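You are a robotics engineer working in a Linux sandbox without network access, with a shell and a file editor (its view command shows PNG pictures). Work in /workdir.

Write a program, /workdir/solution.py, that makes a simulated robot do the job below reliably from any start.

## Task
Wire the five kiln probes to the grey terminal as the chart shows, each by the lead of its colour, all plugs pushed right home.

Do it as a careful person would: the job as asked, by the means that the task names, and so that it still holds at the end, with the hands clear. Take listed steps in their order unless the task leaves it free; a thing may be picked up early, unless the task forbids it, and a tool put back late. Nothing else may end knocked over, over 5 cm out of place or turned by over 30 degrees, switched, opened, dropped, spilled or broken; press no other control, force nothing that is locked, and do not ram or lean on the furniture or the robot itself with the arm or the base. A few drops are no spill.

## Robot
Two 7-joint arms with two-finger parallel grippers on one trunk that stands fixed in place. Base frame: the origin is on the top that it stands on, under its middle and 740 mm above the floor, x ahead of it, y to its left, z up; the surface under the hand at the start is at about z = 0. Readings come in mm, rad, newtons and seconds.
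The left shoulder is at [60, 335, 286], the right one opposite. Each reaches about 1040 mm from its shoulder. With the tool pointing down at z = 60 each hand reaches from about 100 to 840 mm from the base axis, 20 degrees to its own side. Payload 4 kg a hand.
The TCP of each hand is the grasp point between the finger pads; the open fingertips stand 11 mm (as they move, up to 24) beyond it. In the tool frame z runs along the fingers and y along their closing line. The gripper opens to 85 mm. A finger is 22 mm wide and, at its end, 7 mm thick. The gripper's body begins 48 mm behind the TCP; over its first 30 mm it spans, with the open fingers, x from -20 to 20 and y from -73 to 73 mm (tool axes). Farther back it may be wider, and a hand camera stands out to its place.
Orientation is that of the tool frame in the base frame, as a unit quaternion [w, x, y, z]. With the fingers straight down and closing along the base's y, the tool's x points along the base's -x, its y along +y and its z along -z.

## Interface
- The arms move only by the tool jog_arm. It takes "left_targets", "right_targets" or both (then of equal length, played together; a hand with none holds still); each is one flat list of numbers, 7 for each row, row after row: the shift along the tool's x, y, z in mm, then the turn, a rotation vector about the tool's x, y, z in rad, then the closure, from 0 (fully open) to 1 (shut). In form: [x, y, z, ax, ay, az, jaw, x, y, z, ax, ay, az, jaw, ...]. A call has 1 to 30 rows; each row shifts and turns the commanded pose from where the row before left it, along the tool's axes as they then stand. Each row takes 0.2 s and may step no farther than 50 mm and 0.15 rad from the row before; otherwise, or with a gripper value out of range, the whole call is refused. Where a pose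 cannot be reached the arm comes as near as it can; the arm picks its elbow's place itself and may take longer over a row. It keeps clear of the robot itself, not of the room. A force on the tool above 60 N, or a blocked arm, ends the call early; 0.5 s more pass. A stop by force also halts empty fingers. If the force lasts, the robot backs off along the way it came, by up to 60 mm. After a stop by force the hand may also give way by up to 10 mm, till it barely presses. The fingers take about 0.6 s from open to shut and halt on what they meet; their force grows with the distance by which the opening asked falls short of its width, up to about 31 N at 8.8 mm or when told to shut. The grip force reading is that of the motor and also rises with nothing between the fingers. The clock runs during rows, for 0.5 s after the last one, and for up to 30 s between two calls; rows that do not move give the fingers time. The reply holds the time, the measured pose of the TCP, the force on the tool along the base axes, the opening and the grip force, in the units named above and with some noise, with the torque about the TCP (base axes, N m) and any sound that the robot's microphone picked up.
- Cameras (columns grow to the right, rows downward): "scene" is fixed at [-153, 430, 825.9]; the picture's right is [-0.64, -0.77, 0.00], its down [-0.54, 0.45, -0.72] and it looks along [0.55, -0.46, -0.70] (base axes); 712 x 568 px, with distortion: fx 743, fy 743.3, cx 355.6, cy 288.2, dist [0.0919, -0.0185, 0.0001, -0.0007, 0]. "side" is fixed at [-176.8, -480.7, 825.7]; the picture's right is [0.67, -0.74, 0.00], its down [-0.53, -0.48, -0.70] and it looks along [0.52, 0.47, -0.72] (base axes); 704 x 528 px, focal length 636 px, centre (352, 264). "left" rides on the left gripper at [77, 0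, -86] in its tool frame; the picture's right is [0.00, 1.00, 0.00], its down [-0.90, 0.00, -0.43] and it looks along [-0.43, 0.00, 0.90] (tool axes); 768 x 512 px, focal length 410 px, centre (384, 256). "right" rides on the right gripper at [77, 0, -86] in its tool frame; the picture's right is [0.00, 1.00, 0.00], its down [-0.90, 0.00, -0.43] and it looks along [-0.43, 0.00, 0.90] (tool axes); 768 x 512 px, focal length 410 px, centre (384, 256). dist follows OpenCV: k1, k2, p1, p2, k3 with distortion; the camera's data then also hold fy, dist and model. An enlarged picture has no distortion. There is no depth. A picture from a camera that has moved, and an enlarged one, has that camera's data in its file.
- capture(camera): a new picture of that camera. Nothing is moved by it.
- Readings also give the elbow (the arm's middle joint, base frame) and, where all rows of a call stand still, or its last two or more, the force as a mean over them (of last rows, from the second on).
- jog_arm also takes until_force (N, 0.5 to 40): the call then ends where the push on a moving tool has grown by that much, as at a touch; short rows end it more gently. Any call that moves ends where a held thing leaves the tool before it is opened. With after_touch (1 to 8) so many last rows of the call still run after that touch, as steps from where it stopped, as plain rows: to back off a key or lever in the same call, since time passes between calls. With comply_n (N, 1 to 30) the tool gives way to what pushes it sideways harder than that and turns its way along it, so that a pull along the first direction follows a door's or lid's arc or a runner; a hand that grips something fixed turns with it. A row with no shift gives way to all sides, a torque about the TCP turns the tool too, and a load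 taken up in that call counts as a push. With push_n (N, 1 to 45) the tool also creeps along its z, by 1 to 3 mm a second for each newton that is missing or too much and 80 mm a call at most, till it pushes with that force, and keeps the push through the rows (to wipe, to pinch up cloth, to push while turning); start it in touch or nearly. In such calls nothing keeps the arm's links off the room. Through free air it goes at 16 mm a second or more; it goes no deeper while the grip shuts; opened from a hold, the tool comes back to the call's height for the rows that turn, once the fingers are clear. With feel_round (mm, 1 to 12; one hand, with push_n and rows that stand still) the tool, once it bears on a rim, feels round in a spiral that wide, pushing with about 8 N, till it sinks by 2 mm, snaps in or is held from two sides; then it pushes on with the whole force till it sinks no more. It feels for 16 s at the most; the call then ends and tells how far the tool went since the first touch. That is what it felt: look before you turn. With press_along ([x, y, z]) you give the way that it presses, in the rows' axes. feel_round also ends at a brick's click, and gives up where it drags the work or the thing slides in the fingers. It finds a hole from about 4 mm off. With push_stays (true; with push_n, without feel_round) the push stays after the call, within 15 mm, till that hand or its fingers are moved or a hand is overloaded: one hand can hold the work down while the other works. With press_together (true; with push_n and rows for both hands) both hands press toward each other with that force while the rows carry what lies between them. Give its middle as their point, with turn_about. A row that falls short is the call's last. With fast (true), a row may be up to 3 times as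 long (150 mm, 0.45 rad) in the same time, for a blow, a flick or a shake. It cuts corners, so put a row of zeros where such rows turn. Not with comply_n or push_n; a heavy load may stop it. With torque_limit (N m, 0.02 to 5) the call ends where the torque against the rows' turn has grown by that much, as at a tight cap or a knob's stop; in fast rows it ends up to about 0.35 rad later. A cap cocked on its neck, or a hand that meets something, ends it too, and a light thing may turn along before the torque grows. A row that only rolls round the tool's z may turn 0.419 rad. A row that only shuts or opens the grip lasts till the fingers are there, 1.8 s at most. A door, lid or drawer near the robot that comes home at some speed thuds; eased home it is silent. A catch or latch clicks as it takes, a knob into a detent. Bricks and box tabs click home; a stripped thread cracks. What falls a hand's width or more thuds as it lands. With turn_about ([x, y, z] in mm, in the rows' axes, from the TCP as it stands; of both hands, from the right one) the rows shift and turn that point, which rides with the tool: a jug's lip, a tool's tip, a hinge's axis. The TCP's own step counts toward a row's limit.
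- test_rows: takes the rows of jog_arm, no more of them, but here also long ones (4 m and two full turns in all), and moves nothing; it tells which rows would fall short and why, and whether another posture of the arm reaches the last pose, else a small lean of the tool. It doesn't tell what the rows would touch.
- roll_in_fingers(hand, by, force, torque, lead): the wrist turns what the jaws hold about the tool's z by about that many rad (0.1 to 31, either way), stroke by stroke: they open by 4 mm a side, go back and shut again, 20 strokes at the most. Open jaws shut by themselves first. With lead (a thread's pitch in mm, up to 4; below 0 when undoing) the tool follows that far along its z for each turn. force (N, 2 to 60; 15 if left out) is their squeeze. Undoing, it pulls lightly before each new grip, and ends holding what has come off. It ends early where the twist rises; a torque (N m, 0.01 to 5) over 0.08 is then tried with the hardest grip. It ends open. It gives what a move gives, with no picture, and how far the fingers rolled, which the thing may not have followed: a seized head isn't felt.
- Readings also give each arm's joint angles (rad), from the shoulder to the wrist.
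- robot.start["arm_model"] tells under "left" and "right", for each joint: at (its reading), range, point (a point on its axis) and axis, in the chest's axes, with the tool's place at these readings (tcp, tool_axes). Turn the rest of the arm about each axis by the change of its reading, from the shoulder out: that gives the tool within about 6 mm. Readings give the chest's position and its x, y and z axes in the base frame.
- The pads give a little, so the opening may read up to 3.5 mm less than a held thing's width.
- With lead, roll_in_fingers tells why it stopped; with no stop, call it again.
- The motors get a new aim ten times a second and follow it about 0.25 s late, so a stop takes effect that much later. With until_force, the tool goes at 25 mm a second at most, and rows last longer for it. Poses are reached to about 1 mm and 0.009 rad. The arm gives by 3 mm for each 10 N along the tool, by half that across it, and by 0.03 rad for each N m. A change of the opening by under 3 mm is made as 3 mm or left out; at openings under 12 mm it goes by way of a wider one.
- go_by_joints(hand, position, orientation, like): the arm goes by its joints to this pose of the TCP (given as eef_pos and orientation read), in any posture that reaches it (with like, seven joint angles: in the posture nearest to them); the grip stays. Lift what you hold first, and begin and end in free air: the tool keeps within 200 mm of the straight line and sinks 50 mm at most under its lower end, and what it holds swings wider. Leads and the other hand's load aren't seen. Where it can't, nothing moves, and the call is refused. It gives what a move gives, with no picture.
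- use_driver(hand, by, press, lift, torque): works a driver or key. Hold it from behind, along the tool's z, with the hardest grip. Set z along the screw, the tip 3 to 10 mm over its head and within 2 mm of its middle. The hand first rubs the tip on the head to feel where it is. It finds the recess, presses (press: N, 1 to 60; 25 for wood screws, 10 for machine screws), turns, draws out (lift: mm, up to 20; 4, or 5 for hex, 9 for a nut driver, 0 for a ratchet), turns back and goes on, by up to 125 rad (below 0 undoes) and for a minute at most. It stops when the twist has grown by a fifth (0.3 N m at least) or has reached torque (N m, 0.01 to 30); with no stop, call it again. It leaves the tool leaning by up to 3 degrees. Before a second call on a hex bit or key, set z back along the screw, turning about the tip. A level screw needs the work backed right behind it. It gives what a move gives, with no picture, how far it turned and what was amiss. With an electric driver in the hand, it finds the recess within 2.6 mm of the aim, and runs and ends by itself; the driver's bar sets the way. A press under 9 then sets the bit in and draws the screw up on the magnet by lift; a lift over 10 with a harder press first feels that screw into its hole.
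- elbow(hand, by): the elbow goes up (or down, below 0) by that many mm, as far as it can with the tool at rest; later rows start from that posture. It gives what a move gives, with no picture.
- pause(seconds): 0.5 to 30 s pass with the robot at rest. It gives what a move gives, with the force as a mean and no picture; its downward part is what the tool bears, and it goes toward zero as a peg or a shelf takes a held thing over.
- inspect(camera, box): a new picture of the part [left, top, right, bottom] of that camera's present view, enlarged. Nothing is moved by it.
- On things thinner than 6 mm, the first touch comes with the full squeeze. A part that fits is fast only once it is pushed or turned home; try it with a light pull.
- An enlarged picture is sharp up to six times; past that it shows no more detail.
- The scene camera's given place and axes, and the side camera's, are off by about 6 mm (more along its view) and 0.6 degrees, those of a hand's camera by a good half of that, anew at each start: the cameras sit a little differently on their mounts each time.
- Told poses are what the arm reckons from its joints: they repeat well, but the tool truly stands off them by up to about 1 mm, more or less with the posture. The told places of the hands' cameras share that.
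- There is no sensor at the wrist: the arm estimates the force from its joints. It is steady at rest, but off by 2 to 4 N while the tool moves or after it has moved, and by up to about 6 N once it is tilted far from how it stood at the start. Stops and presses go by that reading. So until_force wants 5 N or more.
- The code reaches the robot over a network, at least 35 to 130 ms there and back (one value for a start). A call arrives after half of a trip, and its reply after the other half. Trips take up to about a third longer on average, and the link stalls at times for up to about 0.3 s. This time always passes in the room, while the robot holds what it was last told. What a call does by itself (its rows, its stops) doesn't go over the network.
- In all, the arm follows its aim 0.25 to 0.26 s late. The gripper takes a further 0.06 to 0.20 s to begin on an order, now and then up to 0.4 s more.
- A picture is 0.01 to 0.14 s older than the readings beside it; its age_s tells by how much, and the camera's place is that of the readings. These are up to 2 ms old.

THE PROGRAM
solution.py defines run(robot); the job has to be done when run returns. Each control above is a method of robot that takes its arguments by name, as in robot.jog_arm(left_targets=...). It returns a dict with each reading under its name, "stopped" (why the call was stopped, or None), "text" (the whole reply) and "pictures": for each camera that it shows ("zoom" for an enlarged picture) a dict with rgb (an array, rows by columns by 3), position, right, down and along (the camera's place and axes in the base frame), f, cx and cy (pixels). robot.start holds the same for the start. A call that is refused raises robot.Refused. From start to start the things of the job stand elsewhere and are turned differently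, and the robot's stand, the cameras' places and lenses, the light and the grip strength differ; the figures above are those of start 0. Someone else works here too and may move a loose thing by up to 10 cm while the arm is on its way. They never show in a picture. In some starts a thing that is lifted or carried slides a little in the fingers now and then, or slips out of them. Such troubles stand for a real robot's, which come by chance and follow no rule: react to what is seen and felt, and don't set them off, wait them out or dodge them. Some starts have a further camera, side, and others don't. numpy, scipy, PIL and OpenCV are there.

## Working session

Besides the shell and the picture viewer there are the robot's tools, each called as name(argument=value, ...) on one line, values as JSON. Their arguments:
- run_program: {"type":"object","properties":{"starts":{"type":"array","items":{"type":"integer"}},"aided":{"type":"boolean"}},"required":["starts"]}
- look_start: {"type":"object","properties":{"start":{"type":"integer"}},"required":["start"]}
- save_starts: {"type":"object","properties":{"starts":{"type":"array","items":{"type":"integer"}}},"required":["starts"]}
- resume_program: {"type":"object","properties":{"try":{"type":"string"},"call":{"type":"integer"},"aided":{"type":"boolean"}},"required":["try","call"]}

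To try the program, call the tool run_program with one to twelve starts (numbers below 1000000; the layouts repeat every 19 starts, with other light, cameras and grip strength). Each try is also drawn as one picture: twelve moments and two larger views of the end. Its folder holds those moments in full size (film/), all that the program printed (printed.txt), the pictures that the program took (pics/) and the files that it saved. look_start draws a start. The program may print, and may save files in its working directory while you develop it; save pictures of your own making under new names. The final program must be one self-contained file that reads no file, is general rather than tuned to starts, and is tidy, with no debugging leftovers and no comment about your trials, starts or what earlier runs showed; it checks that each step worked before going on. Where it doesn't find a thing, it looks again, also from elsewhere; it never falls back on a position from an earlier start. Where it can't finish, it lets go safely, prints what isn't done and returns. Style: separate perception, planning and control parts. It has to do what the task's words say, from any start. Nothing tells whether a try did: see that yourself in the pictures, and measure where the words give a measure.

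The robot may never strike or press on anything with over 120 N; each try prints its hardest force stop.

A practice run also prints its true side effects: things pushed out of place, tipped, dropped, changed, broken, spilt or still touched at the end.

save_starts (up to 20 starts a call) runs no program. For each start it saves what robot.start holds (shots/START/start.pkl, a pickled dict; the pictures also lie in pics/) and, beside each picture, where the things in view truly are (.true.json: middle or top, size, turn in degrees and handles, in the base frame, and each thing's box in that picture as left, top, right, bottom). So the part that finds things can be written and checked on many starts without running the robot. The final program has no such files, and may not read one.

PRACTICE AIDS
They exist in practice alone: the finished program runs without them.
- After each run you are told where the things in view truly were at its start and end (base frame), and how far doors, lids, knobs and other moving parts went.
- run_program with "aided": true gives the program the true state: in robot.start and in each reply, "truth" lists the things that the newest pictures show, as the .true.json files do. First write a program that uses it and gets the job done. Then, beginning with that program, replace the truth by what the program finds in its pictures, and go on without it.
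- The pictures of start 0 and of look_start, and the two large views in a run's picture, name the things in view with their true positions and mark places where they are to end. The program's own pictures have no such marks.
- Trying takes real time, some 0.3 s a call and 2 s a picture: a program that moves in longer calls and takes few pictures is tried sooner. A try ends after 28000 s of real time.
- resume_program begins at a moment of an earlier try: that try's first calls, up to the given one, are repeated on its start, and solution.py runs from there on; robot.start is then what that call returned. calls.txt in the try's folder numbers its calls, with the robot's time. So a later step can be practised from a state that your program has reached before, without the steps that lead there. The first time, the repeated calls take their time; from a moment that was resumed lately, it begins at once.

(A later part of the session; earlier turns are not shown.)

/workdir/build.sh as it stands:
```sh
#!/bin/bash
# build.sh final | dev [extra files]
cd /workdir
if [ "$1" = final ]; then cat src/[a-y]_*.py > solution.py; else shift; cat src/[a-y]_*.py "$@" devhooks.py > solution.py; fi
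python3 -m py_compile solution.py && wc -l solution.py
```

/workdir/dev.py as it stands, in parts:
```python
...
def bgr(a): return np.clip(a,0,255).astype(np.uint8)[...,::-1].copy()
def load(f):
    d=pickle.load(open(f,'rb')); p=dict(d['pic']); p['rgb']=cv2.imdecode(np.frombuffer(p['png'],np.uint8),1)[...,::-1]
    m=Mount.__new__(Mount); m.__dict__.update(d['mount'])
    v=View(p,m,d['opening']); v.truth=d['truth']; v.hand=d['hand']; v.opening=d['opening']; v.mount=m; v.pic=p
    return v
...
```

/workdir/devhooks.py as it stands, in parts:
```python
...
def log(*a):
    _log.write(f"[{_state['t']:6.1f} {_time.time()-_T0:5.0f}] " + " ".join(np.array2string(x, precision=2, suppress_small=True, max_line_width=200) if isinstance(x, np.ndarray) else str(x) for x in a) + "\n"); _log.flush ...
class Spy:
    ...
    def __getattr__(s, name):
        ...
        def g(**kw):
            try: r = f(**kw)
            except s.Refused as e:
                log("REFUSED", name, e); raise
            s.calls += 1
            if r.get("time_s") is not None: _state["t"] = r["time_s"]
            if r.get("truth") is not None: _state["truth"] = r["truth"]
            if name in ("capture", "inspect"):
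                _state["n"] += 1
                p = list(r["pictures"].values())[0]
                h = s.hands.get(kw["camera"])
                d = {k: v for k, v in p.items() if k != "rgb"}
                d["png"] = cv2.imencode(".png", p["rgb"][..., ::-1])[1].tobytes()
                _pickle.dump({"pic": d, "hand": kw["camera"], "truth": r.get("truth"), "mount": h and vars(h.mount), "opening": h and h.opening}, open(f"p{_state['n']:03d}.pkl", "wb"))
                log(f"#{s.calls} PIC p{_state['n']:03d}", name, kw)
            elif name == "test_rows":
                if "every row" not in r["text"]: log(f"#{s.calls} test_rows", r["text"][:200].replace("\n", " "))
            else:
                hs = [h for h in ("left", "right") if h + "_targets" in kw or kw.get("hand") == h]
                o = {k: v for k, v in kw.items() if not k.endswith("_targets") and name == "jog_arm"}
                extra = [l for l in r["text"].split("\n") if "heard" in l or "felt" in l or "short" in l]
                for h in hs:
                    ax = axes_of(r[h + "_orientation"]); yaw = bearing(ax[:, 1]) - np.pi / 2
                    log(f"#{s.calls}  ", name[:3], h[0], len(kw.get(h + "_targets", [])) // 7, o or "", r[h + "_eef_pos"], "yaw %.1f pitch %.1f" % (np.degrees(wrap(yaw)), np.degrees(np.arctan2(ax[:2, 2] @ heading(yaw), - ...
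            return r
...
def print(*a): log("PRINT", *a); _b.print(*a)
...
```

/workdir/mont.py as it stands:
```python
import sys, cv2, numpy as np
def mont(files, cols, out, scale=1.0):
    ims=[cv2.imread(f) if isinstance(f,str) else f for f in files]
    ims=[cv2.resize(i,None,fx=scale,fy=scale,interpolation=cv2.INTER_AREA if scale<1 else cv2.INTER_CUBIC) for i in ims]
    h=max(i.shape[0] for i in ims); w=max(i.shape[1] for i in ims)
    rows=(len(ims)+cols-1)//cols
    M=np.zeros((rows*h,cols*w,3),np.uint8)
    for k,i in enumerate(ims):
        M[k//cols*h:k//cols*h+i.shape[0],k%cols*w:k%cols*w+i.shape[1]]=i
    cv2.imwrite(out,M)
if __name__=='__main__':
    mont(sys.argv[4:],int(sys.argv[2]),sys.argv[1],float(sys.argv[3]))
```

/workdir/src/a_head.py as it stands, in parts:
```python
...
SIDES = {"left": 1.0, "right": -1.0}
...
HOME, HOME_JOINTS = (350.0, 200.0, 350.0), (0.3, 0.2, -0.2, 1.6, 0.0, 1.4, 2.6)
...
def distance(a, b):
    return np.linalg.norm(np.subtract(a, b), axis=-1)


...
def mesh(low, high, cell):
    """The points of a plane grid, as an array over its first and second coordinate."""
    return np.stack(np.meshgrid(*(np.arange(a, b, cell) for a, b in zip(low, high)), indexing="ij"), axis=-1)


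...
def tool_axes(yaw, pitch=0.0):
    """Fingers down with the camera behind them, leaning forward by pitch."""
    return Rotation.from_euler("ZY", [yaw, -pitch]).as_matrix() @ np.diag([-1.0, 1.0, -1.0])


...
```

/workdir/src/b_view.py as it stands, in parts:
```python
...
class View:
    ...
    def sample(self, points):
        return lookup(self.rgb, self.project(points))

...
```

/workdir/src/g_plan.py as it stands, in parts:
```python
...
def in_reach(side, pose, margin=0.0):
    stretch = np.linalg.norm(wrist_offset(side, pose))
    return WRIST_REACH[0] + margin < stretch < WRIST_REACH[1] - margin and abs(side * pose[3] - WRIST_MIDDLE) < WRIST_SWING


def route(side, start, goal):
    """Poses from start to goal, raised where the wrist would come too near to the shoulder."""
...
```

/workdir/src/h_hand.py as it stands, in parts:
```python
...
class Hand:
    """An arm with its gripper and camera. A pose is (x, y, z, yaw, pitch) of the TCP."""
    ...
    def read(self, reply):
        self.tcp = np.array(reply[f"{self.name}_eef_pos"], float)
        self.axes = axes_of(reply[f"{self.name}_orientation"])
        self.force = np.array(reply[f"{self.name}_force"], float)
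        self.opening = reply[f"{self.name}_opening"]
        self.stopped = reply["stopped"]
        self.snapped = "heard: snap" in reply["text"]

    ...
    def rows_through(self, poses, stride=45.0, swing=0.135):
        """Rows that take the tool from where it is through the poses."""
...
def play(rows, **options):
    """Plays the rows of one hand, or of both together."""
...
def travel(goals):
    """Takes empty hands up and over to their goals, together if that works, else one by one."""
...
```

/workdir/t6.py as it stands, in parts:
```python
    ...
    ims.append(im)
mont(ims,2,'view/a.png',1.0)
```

View /workdir/runs/008_start22/film.png

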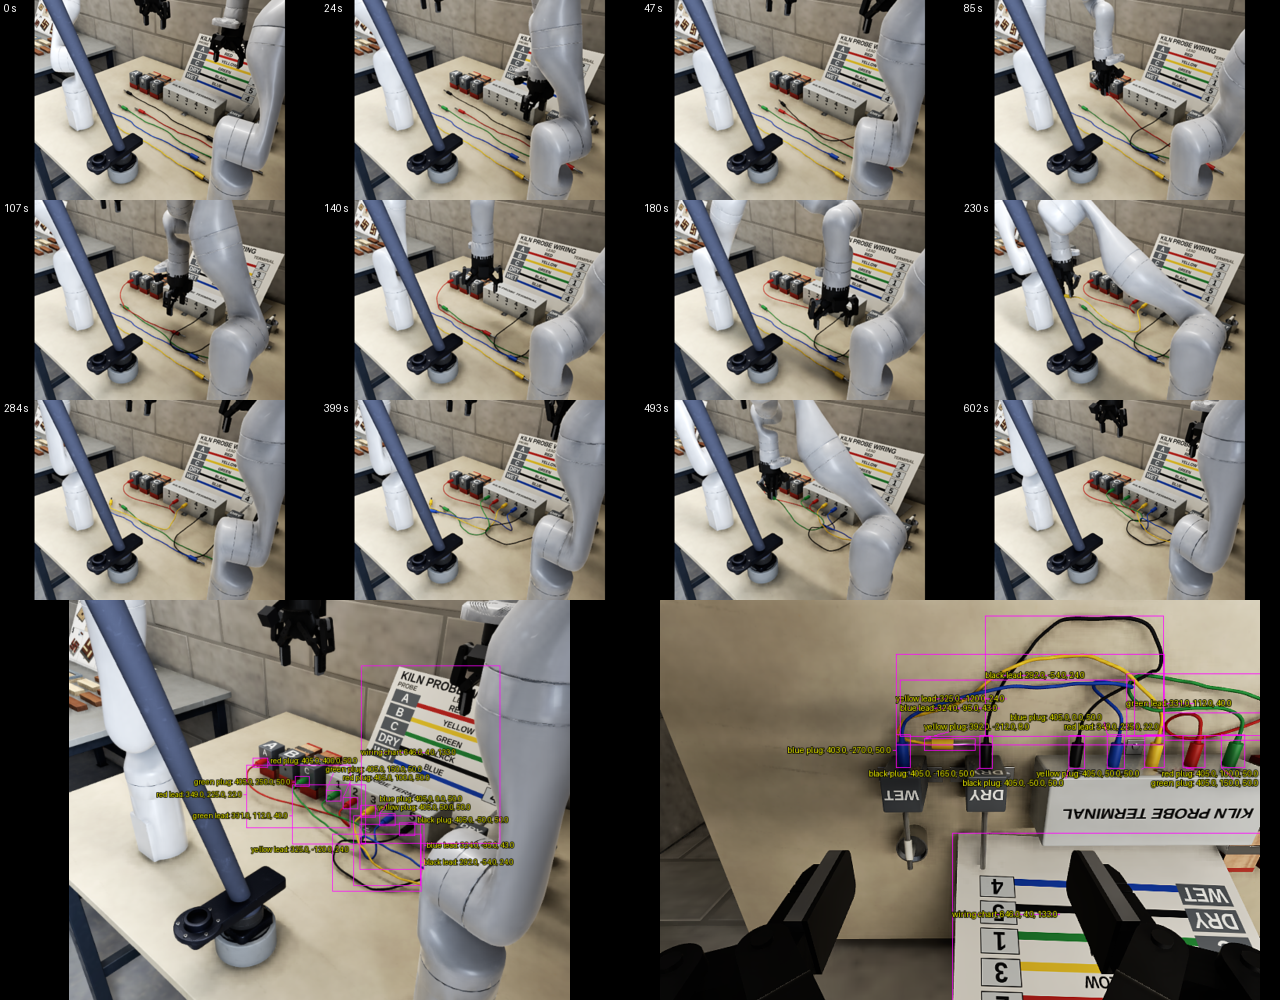

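```bash
cd /workdir && cat > kin.py <<'E'
import numpy as np
from scipy.spatial.transform import Rotation
from scipy import optimize
class Arm:
    def __init__(s,m,chest=(0,0,286)):
        s.q0=np.array(m['at']); s.p=np.array(m['point'])+chest; s.a=np.array(m['axis']); s.a/=np.linalg.norm(s.a,axis=1)[:,None]
        s.tcp=np.array(m['tcp'])+chest; s.R=np.array(m['tool_axes']).T; s.lim=np.array(m['range'])
    def fk(s,q):
        R=np.eye(3); t=np.zeros(3); P=[];A=[]
        for k in range(7):
            P.append(R@s.p[k]+t); A.append(R@s.a[k])
            r=Rotation.from_rotvec(s.a[k]*(q[k]-s.q0[k])).as_matrix()
            t=R@(s.p[k]-r@s.p[k])+t; R=R@r
        return R@s.tcp+t,R@s.R,np.array(P),np.array(A)
    def jac(s,q):
        p,R,P,A=s.fk(q); return np.vstack([np.cross(A,p-P).T/1000,A.T])
    def swing(s,q,side):
        p,R,P,A=s.fk(q); S,E,W=P[1],P[3],P[5]
        u=(W-S)/np.linalg.norm(W-S); out=np.cross([0,0,1],u)*side; out/=np.linalg.norm(out); top=np.cross(u,out)*side
        return np.degrees(np.arctan2((E-S)@out,(E-S)@top))
    def ik(s,pos,Rg,swing,side,q):
        def f(q):
            p,R,_,_=s.fk(q); return np.r_[(p-pos)/300,Rotation.from_matrix(R@Rg.T).as_rotvec(),np.radians(s.swing(q,side)-swing)]
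        r=optimize.least_squares(f,q); return r.x,r.cost
E
python3 - <<'E'
from dev import *
from kin import *
np.set_printoptions(precision=2,suppress=True)
st=pickle.load(open('shots/0/start.pkl','rb'))
for h,side in SIDES.items():
    A=Arm(st['arm_model'][h]); print(h,A.swing(A.q0,side))
    for pose in [(350,200,350,0,0),(285,200,440,0,-10),(310,390,420,0,0),(340,450,70,0,0),(440,450,70,0,0),(440,-150,70,0,0),(130,250,27,90,0),(200,450,27,90,0)]:
        q=np.array(HOME_JOINTS)
        for sw in (5,15,25,35):
            q,c=A.ik(np.array(pose[:3])*(1,side,1),tool_axes(side*np.radians(pose[3]),np.radians(pose[4])),sw,side,q)
            if h=='left' or pose[0]==350: print(pose,sw,q,round(c,4),A.fk(q)[2][3].round())
E
head -5 runs/008_start0/calls.txt | cut -c1-300
```

```text
left 10.937471242734157
(350, 200, 350, 0, 0) 5 [-0.54  0.07 -1.02  1.68  0.06  1.42  2.66] 0.0 [ 78. 351. 706.]
(350, 200, 350, 0, 0) 15 [-0.8   0.18 -1.41  1.68  0.18  1.44  2.51] 0.0 [102. 389. 701.]
(350, 200, 350, 0, 0) 25 [-0.82  0.3  -1.56  1.68  0.3   1.47  2.37] 0.0 [131. 423. 690.]
(350, 200, 350, 0, 0) 35 [-0.79  0.4  -1.67  1.68  0.4   1.51  2.23] 0.0 [164. 453. 675.]
(285, 200, 440, 0, -10) 5 [ 1.5  -0.07  1.    1.48 -0.03  1.85  2.63] 0.0 [ 67. 353. 706.]
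(285, 200, 440, 0, -10) 15 [ 1.89 -0.16  1.26  1.49  0.05  1.84  2.5 ] 0.0 [ 89. 386. 702.]
(285, 200, 440, 0, -10) 25 [ 2.05 -0.26  1.27  1.49  0.13  1.85  2.37] 0.0 [116. 416. 694.]
(285, 200, 440, 0, -10) 35 [ 2.16 -0.35  1.24  1.49  0.2   1.87  2.23] 0.0 [146. 441. 683.]
(310, 390, 420, 0, 0) 5 [ 0.15 -0.15  0.32  1.63  0.05  1.66  3.31] 0.0 [  0. 345. 702.]
(310, 390, 420, 0, 0) 15 [ 0.66 -0.21  0.69  1.64  0.14  1.67  3.17] 0.0 [ -3. 388. 698.]
(310, 390, 420, 0, 0) 25 [ 0.97 -0.29  0.86  1.64  0.22  1.69  3.03] 0.0 [  1. 431. 690.]
(310, 390, 420, 0, 0) 35 [ 1.18 -0.38  0.92  1.64  0.3   1.73  2.9 ] 0.0 [ 11. 472. 679.]
(340, 450, 70, 0, 0) 5 [-0.54  0.45 -0.17  2.29  0.18  0.42  3.37] 0.0 [212. 427. 666.]
(340, 450, 70, 0, 0) 15 [-0.8   0.5  -0.52  2.28  0.54  0.48  2.99] 0.0 [194. 478. 657.]
(340, 450, 70, 0, 0) 25 [-0.99  0.59 -0.8   2.27  0.8   0.59  2.73] 0.0 [179. 527. 639.]
(340, 450, 70, 0, 0) 35 [-1.12  0.7  -1.01  2.27  0.97  0.72  2.54] 0.0 [168. 573. 613.]
(440, 450, 70, 0, 0) 5 [-0.41  0.57 -0.13  1.99  0.13  0.59  3.32] 0.0 [266. 425. 640.]
(440, 450, 70, 0, 0) 15 [-0.61  0.61 -0.43  1.98  0.42  0.63  3.05] 0.0 [253. 473. 631.]
(440, 450, 70, 0, 0) 25 [-0.78  0.69 -0.69  1.97  0.66  0.72  2.83] 0.0 [243. 520. 614.]
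(440, 450, 70, 0, 0) 35 [-0.9   0.78 -0.9   1.97  0.85  0.83  2.65] 0.0 [235. 564. 589.]
(440, -150, 70, 0, 0) 5 [ 0.86  0.94 -0.08  1.15  0.08  1.05  2.19] 0.0 [286.  76. 534.]
(440, -150, 70, 0, 0) 15 [ 0.76  0.96 -0.3   1.14  0.27  1.07  2.07] 0.0 [313.  96. 528.]
(440, -150, 70, 0, 0) 25 [ 0.68  1.   -0.5   1.14  0.47  1.11  1.96] 0.0 [339. 114. 516.]
(440, -150, 70, 0, 0) 35 [ 0.6   1.05 -0.69  1.13  0.65  1.17  1.86] 0.0 [363. 130. 499.]
(130, 250, 27, 90, 0) 5 [ 0.85  0.75  0.04  3.    0.04 -0.61  0.71] 0.0 [253. 117. 593.]
(130, 250, 27, 90, 0) 15 [ 0.76  0.77 -0.19  3.   -0.23 -0.63  0.86] 0.0 [274. 134. 590.]
(130, 250, 27, 90, 0) 25 [ 0.67  0.79 -0.41  2.99 -0.49 -0.66  0.99] 0.0 [297. 149. 583.]
(130, 250, 27, 90, 0) 35 [ 0.6   0.84 -0.62  2.99 -0.71 -0.72  1.11] 0.0 [320. 161. 571.]
(200, 450, 27, 90, 0) 5 [-0.8   0.53 -0.12  2.7  -0.6  -0.11  2.87] 0.0 [205. 487. 649.]
(200, 450, 27, 90, 0) 15 [-1.02  0.58 -0.43  2.69 -1.22 -0.24  3.44] 0.0 [173. 527. 640.]
(200, 450, 27, 90, 0) 25 [-1.2   0.65 -0.69  2.68 -1.4  -0.4   3.57] 0.0 [145. 567. 623.]
(200, 450, 27, 90, 0) 35 [-1.32  0.75 -0.91  2.68 -1.48 -0.57  3.6 ] 0.0 [121. 606. 598.]
right 29.00688993775748
(350, 200, 350, 0, 0) 5 [-0.54  0.07 -1.02  1.68  0.06  1.42  2.66] 0.0 [  78. -351.  706.]
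(350, 200, 350, 0, 0) 15 [-0.8   0.19 -1.41  1.68  0.18  1.44  2.51] 0.0 [ 102. -389.  701.]
(350, 200, 350, 0, 0) 25 [-0.82  0.3  -1.56  1.68  0.3   1.47  2.37] 0.0 [ 131. -423.  690.]
(350, 200, 350, 0, 0) 35 [-0.79  0.41 -1.67  1.68  0.4   1.51  2.23] 0.0 [ 163. -453.  675.]
1 1.9 s go_by_joints
2 2.0 s capture
3 6.6 s go_by_joints
4 6.7 s capture
5 8.9 s jog_arm
```

```bash
cd /workdir && grep PIC runs/008_start22/log.txt | grep right | awk '{print $5}' | tr '\n' ' '; python3 - <<'E'
from dev import *
import glob
V=[load(f) for f in sorted(glob.glob('runs/008_start22/p*.pkl'))[:75]]
V=[v for v in V if v.hand=='right' and v.rgb.shape[:2]==(512,768) and v.focal<500 and v.origin[2]>400]
seen=[]
for v in V:
    if all(distance(v.origin,u.origin)>40 for u in seen): seen.append(v); print(v.origin.round())
ims=[]
for yw in (-600,-650,-700,-750,-800,-900):
    g=mesh((-600,100),(200,900),3.0); P=np.stack([g[...,1],0*g[...,0]+yw,g[...,0]],-1)
    a,b=seen[-2],seen[-1]
    A,B=a.sample(P).mean(-1),b.sample(P).mean(-1)
    im=np.stack([A,B,B],-1)[::-1]*1.8
    im=bgr(im); cv2.putText(im,str(yw),(5,20),0,0.6,(255,0,255),2); ims.append(im)
mont(ims,3,'view/a.png',1.5)
E
```

```text
PIC PIC PIC PIC PIC PIC PIC PIC PIC PIC PIC PIC PIC PIC PIC PIC PIC PIC PIC PIC PIC PIC PIC PIC PIC PIC PIC PIC PIC PIC PIC PIC PIC PIC PIC PIC PIC PIC PIC PIC PIC PIC PIC PIC PIC PIC PIC PIC PIC PIC PIC PIC PIC PIC PIC PIC PIC PIC PIC PIC PIC PIC [ 272. -200.  436.]
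[ 222. -200.  544.]
[ 313. -331.  544.]
```

View /workdir/view/a.png

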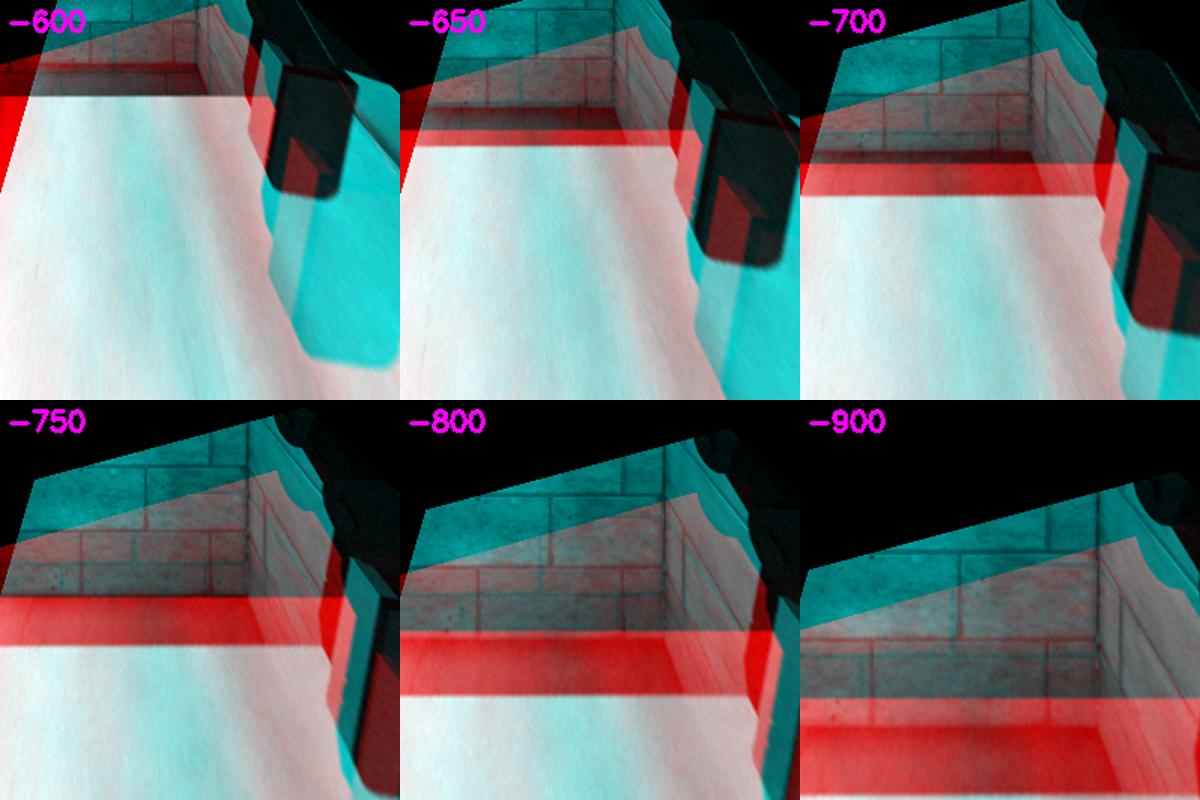

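```bash
cd /workdir && python3 - <<'E'
s=open('devhooks.py').read()
s=s.replace('''"op", r[h + "_opening"], r[h + "_grasp_force"], r["stopped"] or "", extra or "")''','''"op", r[h + "_opening"], r[h + "_grasp_force"], "q", np.array(r[h + "_joint angles"]), (r["stopped"] or "")[:60].replace("the force on the tool changed", "force"), [e for e in extra if h in e or "hand" not in e] or "")''')
open('devhooks.py','w').write(s)
from dev import *
from kin import *
np.set_printoptions(precision=2,suppress=True)
st=pickle.load(open('shots/0/start.pkl','rb'))
A=Arm(st['arm_model']['left'])
for pose in [(415,200,390,0,-25),(400,200,400,0,-25),(380,200,410,0,-20),(380,400,330,60,0),(400,380,300,60,0)]:
    q=np.array(HOME_JOINTS)
    for sw in (5,15,25,35):
        q,c=A.ik(np.array(pose[:3]),tool_axes(np.radians(pose[3]),np.radians(pose[4])),sw,1,q)
        print(pose,sw,q,round(c,4),A.fk(q)[2][3].round())
E
cat > x_ik.py <<'E'

def run(robot):
    rng=np.random.default_rng(int(robot.start['left_eef_pos'][0]*10))
    H={n:Hand(robot,n) for n in SIDES}
    like=[-0.45,0.42,-1.05,1.08,0.2,2.1,2.45]
    def quat(R): return np.roll(Rotation.from_matrix(R).as_quat(),1).tolist()
    S=lambda h:np.array([410,h.side*200,395,0,np.radians(-25)])
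    for h in H.values():
        h.read(robot.go_by_joints(hand=h.name,position=S(h)[:3].tolist(),orientation=quat(tool_axes(*S(h)[3:])),like=like))
    for k in range(14):
        h=H['left' if k%2 else 'right']; o=H['right' if k%2 else 'left']
        while True:
            p=np.array([rng.uniform(110,350),h.side*rng.uniform(0,480),130,h.side*np.radians(rng.uniform(20,150)),0])
            if in_reach(h.side,p-(0,0,103,0,0)): break
        g=np.array([rng.choice([300,350,400,440]),h.side*rng.choice([-150,0,150,300,400,450]),130,0,0])
        if not in_reach(h.side,g-(0,0,60,0,0)): continue
        log("NOTE",h.name,p,g)
        travel({o:(400,o.side*380,300,o.side*1.0,0),h:p})
        play({h:h.rows_through(route(h.side,h.pose,g),32)})
        travel({x:S(x) for x in H.values()})
E
./build.sh dev x_ik.py
```

```text
(415, 200, 390, 0, -25) 5 [ 0.19  0.47 -0.13  1.08 -0.08  2.01  2.81] 0.0 [248. 300. 661.]
(415, 200, 390, 0, -25) 15 [ 0.03  0.5  -0.42  1.07  0.01  2.01  2.69] 0.0 [260. 329. 657.]
(415, 200, 390, 0, -25) 25 [-0.09  0.55 -0.69  1.06  0.11  2.02  2.58] 0.0 [274. 356. 648.]
(415, 200, 390, 0, -25) 35 [-0.18  0.61 -0.92  1.06  0.21  2.03  2.47] 0.0 [290. 380. 635.]
(400, 200, 400, 0, -25) 5 [ 0.19  0.43 -0.14  1.1  -0.09  2.02  2.79] 0.0 [234. 303. 668.]
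(400, 200, 400, 0, -25) 15 [ 0.02  0.46 -0.45  1.1   0.01  2.02  2.68] 0.0 [246. 333. 663.]
(400, 200, 400, 0, -25) 25 [-0.11  0.51 -0.72  1.09  0.1   2.02  2.56] 0.0 [261. 360. 654.]
(400, 200, 400, 0, -25) 35 [-0.21  0.58 -0.96  1.08  0.19  2.04  2.45] 0.0 [279. 384. 642.]
(380, 200, 410, 0, -20) 5 [ 0.18  0.33 -0.18  1.2  -0.07  1.95  2.77] 0.0 [193. 312. 685.]
(380, 200, 410, 0, -20) 15 [-0.05  0.37 -0.55  1.19  0.03  1.94  2.65] 0.0 [207. 344. 680.]
(380, 200, 410, 0, -20) 25 [-0.21  0.43 -0.85  1.19  0.12  1.95  2.53] 0.0 [225. 372. 671.]
(380, 200, 410, 0, -20) 35 [-0.31  0.5  -1.09  1.18  0.21  1.97  2.41] 0.0 [245. 397. 658.]
(380, 400, 330, 60, 0) 5 [-0.92  0.09 -0.76  1.72  0.06  1.36  2.24] 0.0 [ 75. 361. 705.]
(380, 400, 330, 60, 0) 15 [-1.29  0.2  -1.26  1.71  0.19  1.37  2.1 ] 0.0 [ 71. 406. 700.]
(380, 400, 330, 60, 0) 25 [-1.37  0.31 -1.47  1.71  0.31  1.41  1.95] 0.0 [ 74. 452. 689.]
(380, 400, 330, 60, 0) 35 [-1.37  0.42 -1.6   1.71  0.42  1.46  1.81] 0.0 [ 82. 495. 673.]
(400, 380, 300, 60, 0) 5 [-0.59  0.13 -0.5   1.76  0.07  1.27  2.17] 0.0 [100. 364. 704.]
(400, 380, 300, 60, 0) 15 [-1.02  0.23 -1.05  1.75  0.2   1.28  2.02] 0.0 [100. 410. 697.]
(400, 380, 300, 60, 0) 25 [-1.16  0.34 -1.31  1.75  0.34  1.32  1.86] 0.0 [104. 456. 685.]
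(400, 380, 300, 60, 0) 35 [-1.19  0.45 -1.48  1.75  0.46  1.38  1.72] 0.0 [115. 499. 668.]
1389 solution.py
```

run_program(starts=[0,22,23], aided=true)

```text
start 0: the program ran to its end; ended at 133 s after 44 calls; force stops 0; side effects: none; picture: runs/009_start0/film.png
truly, at the start (base frame, mm): red lead middle [337.0, -18.0, 3.0]; red plug middle [334.0, 242.0, 7.0], turned 1.0 degrees; red plug middle [339.0, -278.0, 7.0], turned -180.0 degrees; yellow lead middle [165.0, -3.0, 3.0]; yellow plug middle [143.0, 256.0, 7.0], turned -176.0 degrees; yellow plug middle [188.0, -262.0, 7.0], turned 5.0 degrees; green lead middle [295.0, -13.0, 3.0]; green plug middle [288.0, 247.0, 7.0], turned -179.0 degrees; green plug middle [302.0, -273.0, 7.0], turned 2.0 degrees; black lead middle [417.0, -31.0, 3.0]; black plug middle [425.0, 229.0, 7.0], turned 178.0 degrees; black plug middle [412.0, -291.0, 7.0], turned -1.0 degrees; blue lead middle [267.0, -135.0, 3.0]; blue plug middle [242.0, 123.0, 7.0], turned 6.0 degrees; blue plug middle [291.0, -394.0, 7.0], turned -175.0 degrees; wiring chart middle [715.0, -57.0, 133.0], turned -90.0 degrees
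truly, at the end (base frame, mm): red lead middle [337.0, -18.0, 3.0]; red plug middle [334.0, 242.0, 7.0], turned 1.0 degrees; red plug middle [339.0, -278.0, 7.0], turned -180.0 degrees; yellow lead middle [165.0, -3.0, 3.0]; yellow plug middle [143.0, 256.0, 7.0], turned -176.0 degrees; yellow plug middle [188.0, -262.0, 7.0], turned 5.0 degrees; green lead middle [295.0, -13.0, 3.0]; green plug middle [288.0, 247.0, 7.0], turned -179.0 degrees; green plug middle [302.0, -273.0, 7.0], turned 2.0 degrees; black lead middle [417.0, -31.0, 3.0]; black plug middle [425.0, 229.0, 7.0], turned 178.0 degrees; black plug middle [412.0, -291.0, 7.0], turned -1.0 degrees; blue lead middle [267.0, -135.0, 3.0]; blue plug middle [242.0, 123.0, 7.0], turned 6.0 degrees; blue plug middle [291.0, -394.0, 7.0], turned -175.0 degrees

start 22: the program ran to its end; ended at 129 s after 44 calls; force stops 0; side effects: none; picture: runs/009_start22/film.png
truly, at the start (base frame, mm): red lead middle [288.0, -48.0, 3.0]; red plug middle [279.0, 211.0, 7.0], turned 2.0 degrees; red plug middle [295.0, -308.0, 7.0], turned -179.0 degrees; yellow lead middle [146.0, 50.0, 3.0]; yellow plug middle [142.0, 309.0, 7.0], turned -180.0 degrees; yellow plug middle [150.0, -211.0, 7.0], turned 1.0 degrees; green lead middle [246.0, 30.0, 3.0]; green plug middle [246.0, 290.0, 7.0], turned 179.0 degrees; green plug middle [246.0, -230.0, 7.0], turned 0.0 degrees; black lead middle [340.0, 119.0, 3.0]; black plug middle [355.0, 379.0, 7.0], turned 177.0 degrees; black plug middle [328.0, -140.0, 7.0], turned -2.0 degrees; blue lead middle [196.0, 111.0, 3.0]; blue plug middle [183.0, 370.0, 7.0], turned 3.0 degrees; blue plug middle [208.0, -149.0, 7.0], turned -178.0 degrees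; wiring chart middle [646.0, 4.0, 133.0], turned -93.0 degrees
truly, at the end (base frame, mm): red lead middle [288.0, -48.0, 3.0]; red plug middle [279.0, 211.0, 7.0], turned 2.0 degrees; red plug middle [295.0, -308.0, 7.0], turned -179.0 degrees; yellow lead middle [146.0, 50.0, 3.0]; yellow plug middle [142.0, 309.0, 7.0], turned -180.0 degrees; yellow plug middle [150.0, -211.0, 7.0], turned 1.0 degrees; green lead middle [246.0, 30.0, 3.0]; green plug middle [246.0, 290.0, 7.0], turned 179.0 degrees; green plug middle [246.0, -230.0, 7.0], turned 0.0 degrees; black lead middle [340.0, 119.0, 3.0]; black plug middle [355.0, 379.0, 7.0], turned 177.0 degrees; black plug middle [328.0, -140.0, 7.0], turned -2.0 degrees; blue lead middle [196.0, 111.0, 3.0]; blue plug middle [183.0, 370.0, 7.0], turned 3.0 degrees; blue plug middle [208.0, -149.0, 7.0], turned -178.0 degrees; wiring chart middle [646.0, 4.0, 133.0], turned -93.0 degrees

start 23: the program ran to its end; ended at 154 s after 44 calls; force stops 0; side effects: none; picture: runs/009_start23/film.png
truly, at the start (base frame, mm): red lead middle [339.0, -65.0, 3.0]; red plug middle [336.0, 195.0, 7.0], turned 1.0 degrees; red plug middle [340.0, -325.0, 7.0], turned 180.0 degrees; yellow lead middle [173.0, -54.0, 3.0]; yellow plug middle [182.0, 205.0, 7.0], turned 178.0 degrees; yellow plug middle [165.0, -314.0, 7.0], turned -1.0 degrees; green lead middle [380.0, -144.0, 3.0]; green plug middle [432.0, 97.0, 7.0], turned 146.0 degrees; green plug middle [416.0, -398.0, 7.0], turned 10.0 degrees; black lead middle [406.0, -31.0, 3.0]; black plug middle [411.0, 227.0, 7.0], turned 178.0 degrees; black plug middle [444.0, -281.0, 7.0], turned 23.0 degrees; blue lead middle [227.0,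 -151.0, 3.0]; blue plug middle [187.0, 106.0, 7.0], turned 9.0 degrees; blue plug middle [266.0, -408.0, 7.0], turned -172.0 degrees; wiring chart middle [714.0, -145.0, 133.0], turned -90.0 degrees
truly, at the end (base frame, mm): red lead middle [339.0, -65.0, 3.0]; red plug middle [336.0, 195.0, 7.0], turned 1.0 degrees; red plug middle [340.0, -325.0, 7.0], turned 180.0 degrees; yellow lead middle [173.0, -54.0, 3.0]; yellow plug middle [182.0, 205.0, 7.0], turned 178.0 degrees; yellow plug middle [165.0, -314.0, 7.0], turned -1.0 degrees; green lead middle [380.0, -144.0, 3.0]; green plug middle [432.0, 97.0, 7.0], turned 146.0 degrees; green plug middle [416.0, -398.0, 7.0], turned 10.0 degrees; black lead middle [406.0, -31.0, 3.0]; black plug middle [411.0, 227.0, 7.0], turned 178.0 degrees; black plug middle [444.0, -281.0, 7.0], turned 23.0 degrees; blue lead middle [227.0, -151.0, 3.0]; blue plug middle [187.0, 106.0, 7.0], turned 9.0 degrees; blue plug middle [266.0, -408.0, 7.0], turned -172.0 degrees; wiring chart middle [714.0, -145.0, 133.0], turned -90.0 degrees
```

```bash
cd /workdir && cat > sw.py <<'E'
import sys,re,pickle,numpy as np
from kin import *
st=pickle.load(open('shots/0/start.pkl','rb')); A=Arm(st['arm_model']['left'])
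for l in open(f'runs/{sys.argv[1]}/log.txt'):
    m=re.search(r'(#\d+) +(jog|go_) ([lr]) (\d+).*?(\[[-\d., ]+\]) yaw (\S+) pitch (\S+).* q \[([^\]]+)\](.*)',l)
    if m and m[3]==sys.argv[2]:
        q=np.array(m[8].split(),float); print(m[1],m[4],m[5],m[6],'sw %.0f'%A.swing(q,1),m[8],m[9][40:140])
E
python3 sw.py 009_start0 l; grep -c short runs/009_*/log.txt;  python3 sw.py 009_start23 r | grep -v ' 39[45]\.'
```

```text
#1 0 [410.3, 200.5, 394.9] -0.1 sw 41 -0.23  0.64 -1.07  1.06  0.26  2.05  2.4  
#3 10 [399.2, 379.9, 300.8] 57.5 sw 11 -0.92  0.19 -0.91  1.75  0.16  1.28  2.11 
#5 9 [409.6, 199.7, 394.2] -0.0 sw 41 -0.23  0.64 -1.06  1.06  0.26  2.05  2.4  
#6 18 [259.3, 49.3, 131.2] 134.5 sw 6  0.74  0.36 -0.26  2.09  0.14  0.7  -0.29 
#7 18 [350.2, 148.7, 130.0] -0.0 sw 24 -0.1   0.5  -0.89  2.09  0.55  0.79  2.02 
#8 9 [409.8, 198.8, 394.9] -0.0 sw 37 -0.2   0.61 -0.98  1.06  0.22  2.04  2.44 
#9 19 [400.4, 379.7, 300.2] 57.1 sw 9 -0.82  0.17 -0.78  1.75  0.12  1.27  2.16 
#11 10 [410.6, 200.2, 394.9] -0.0 sw 37 -0.2   0.61 -0.97  1.06  0.22  2.05  2.44 
#12 10 [304.5, 138.9, 130.3] 72.9 sw 7  0.37  0.31 -0.36  2.19  0.17  0.67  1.03 
#13 10 [400.8, 299.3, 130.3] -0.2 sw 16 -0.41  0.43 -0.65  2.09  0.38  0.74  2.66 
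#14 9 [409.5, 200.1, 394.5] 0.0 sw 26 -0.12  0.54 -0.74  1.07  0.12  2.02  2.56 
#15 14 [399.8, 379.8, 301.1] 57.4 sw 5 -0.59  0.13 -0.5   1.75  0.07  1.27  2.21 
#17 9 [409.0, 199.9, 394.3] -0.1 sw 26 -0.12  0.54 -0.74  1.07  0.12  2.02  2.56 
#18 15 [236.8, 104.3, 130.0] 107.8 sw 4  0.74  0.26 -0.2   2.26  0.09  0.63  0.26 
#19 14 [440.4, -0.4, 130.8] -0.2 sw 24  0.34  0.73 -0.62  1.55  0.46  1.01  2.06 
#20 9 [407.4, 199.3, 395.4] 0.2 sw 28 -0.13  0.54 -0.78  1.08  0.13  2.01  2.54 
#21 13 [399.6, 380.7, 301.1] 57.2 sw 5 -0.61  0.13 -0.53  1.75  0.07  1.27  2.21 
#23 9 [411.0, 199.7, 394.6] 0.0 sw 28 -0.12  0.55 -0.77  1.06  0.14  2.03  2.54 
#24 16 [322.4, 189.6, 130.1] 121.2 sw 4  0.3   0.28 -0.22  2.23  0.09  0.64  0.45 
#25 16 [400.5, 399.4, 130.0] -0.3 sw 19 -0.75  0.46 -0.72  2.07  0.43  0.77  2.9  
#26 9 [410.4, 199.3, 394.5] 0.2 sw 30 -0.14  0.56 -0.82  1.06  0.15  2.03  2.52 
#27 9 [400.1, 380.8, 300.8] 57.6 sw 6 -0.66  0.14 -0.58  1.76  0.08  1.27  2.2  
#29 10 [408.8, 200.0, 394.4] -0.1 sw 30 -0.15  0.56 -0.82  1.07  0.15  2.02  2.52 
#30 17 [227.7, 97.4, 130.5] 122.1 sw 4  0.73  0.26 -0.24  2.26  0.1   0.64 -0.04 
#31 16 [350.2, 149.6, 130.5] -0.2 sw 19 -0.01  0.45 -0.75  2.09  0.44  0.75  2.13 
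#32 9 [409.6, 199.4, 394.8] 0.3 sw 30 -0.14  0.56 -0.82  1.06  0.15  2.03  2.51 
#33 9 [400.3, 380.8, 299.8] 57.2 sw 6 -0.66  0.14 -0.59  1.76  0.08  1.27  2.2  
#35 9 [409.7, 199.3, 395.3] -0.3 sw 30 -0.14  0.56 -0.82  1.06  0.15  2.03  2.52 
#36 16 [336.1, 412.1, 130.3] 120.2 sw 5 -0.53  0.26 -0.28  2.26  0.12  0.63  1.2  
#37 16 [350.1, 400.5, 130.6] -0.1 sw 20 -0.92  0.4  -0.86  2.21  0.47  0.72  2.88 
#38 9 [410.7, 199.3, 393.9] 0.2 sw 34 -0.18  0.59 -0.92  1.06  0.19  2.04  2.47 
#39 10 [400.1, 380.4, 301.1] 57.1 sw 8 -0.76  0.15 -0.7   1.75  0.1   1.27  2.18 
#41 9 [410.2, 199.7, 395.2] 0.0 sw 34 -0.18  0.59 -0.91  1.06  0.19  2.04  2.48 
#42 10 [124.2, 58.1, 129.5] 31.4 sw 9  0.91  0.28 -0.5   2.28  0.22  0.64  1.01 
#43 12 [400.5, 301.1, 131.1] -0.1 sw 10 -0.26  0.38 -0.43  2.1   0.24  0.7   2.81 
#44 9 [410.2, 199.0, 395.1] 0.4 sw 19 -0.02  0.5  -0.54  1.07  0.05  2.02  2.64 
runs/009_start0/log.txt:0
runs/009_start22/log.txt:0
runs/009_start23/log.txt:0
#3 15 [264.9, -120.6, 130.5] -111.8 sw 6  0.51  0.28 -0.34  2.24  0.15  0.64  0.23 
#4 15 [440.3, -400.9, 129.7] 0.1 sw 25 -0.76  0.57 -0.81  1.95  0.53  0.85  2.81 
#6 16 [400.3, -380.7, 299.5] -57.0 sw 8 -0.73  0.16 -0.66  1.75  0.1   1.28  2.19 
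#9 18 [328.6, -158.8, 129.8] -131.6 sw 8  0.25  0.34 -0.39  2.16  0.19  0.69  0.07 
#10 18 [299.5, 0.3, 131.1] 0.2 sw 33  0.31  0.67 -0.96  1.88  0.68  0.95  1.55 
#12 10 [399.6, -379.5, 300.1] -57.6 sw 11 -0.91  0.19 -0.9   1.75  0.15  1.27  2.12 
#15 19 [122.5, -35.5, 130.3] -139.4 sw 12  0.9   0.33 -0.57  2.21  0.28  0.68 -0.96 
#16 19 [441.0, -150.6, 129.6] -0.1 sw 44 -0.26  0.81 -1.14  1.83  0.83  1.08  1.94 
#18 18 [398.7, -380.1, 300.1] -57.2 sw 13 -0.96  0.2  -0.96  1.75  0.17  1.28  2.1  
#21 9 [258.3, -78.2, 129.9] -37.8 sw 11  0.5   0.35 -0.5   2.16  0.27  0.68  1.3  
#22 12 [299.9, -450.0, 130.5] -0.0 sw 21 -1.27  0.38 -1.    2.3   0.5   0.69  3.04 
#24 10 [398.6, -379.3, 300.2] -57.4 sw 11 -0.89  0.18 -0.87  1.75  0.14  1.28  2.12 
#27 12 [305.7, -102.1, 129.6] -87.5 sw 6  0.55  0.35 -0.24  2.12  0.12  0.69  0.74 
#28 12 [439.5, 151.5, 131.8] 0.5 sw 28  0.66  0.94 -0.57  1.08  0.48  1.25  1.96 
#30 10 [400.2, -379.9, 299.8] -57.6 sw 5 -0.59  0.13 -0.5   1.76  0.07  1.27  2.2  
#33 9 [345.0, -450.6, 129.2] -44.8 sw 9 -0.76  0.33 -0.44  2.19  0.21  0.67  2.54 
#34 6 [439.5, -400.8, 130.1] -0.3 sw 20 -0.67  0.52 -0.68  1.96  0.45  0.82  2.88 
#36 10 [400.9, -379.3, 299.8] -57.2 sw 7 -0.68  0.15 -0.61  1.75  0.09  1.27  2.19 
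#39 20 [332.2, -292.6, 130.1] -148.8 sw 6 -0.15  0.25 -0.34  2.29  0.14  0.63  0.25 
#40 20 [300.4, -400.3, 129.8] 0.0 sw 22 -1.17  0.37 -1.08  2.35  0.52  0.68  2.84 
#41 9 [410.2, -199.6, 393.6] -0.1 sw 40 -0.21  0.63 -1.03  1.06  0.25  2.05  2.41 
#42 10 [399.9, -380.2, 300.9] -57.2 sw 10 -0.89  0.18 -0.86  1.75  0.14  1.28  2.14 
#44 9 [410.4, -198.9, 393.8] 0.2 sw 40 -0.21  0.63 -1.03  1.05  0.25  2.05  2.41 
```

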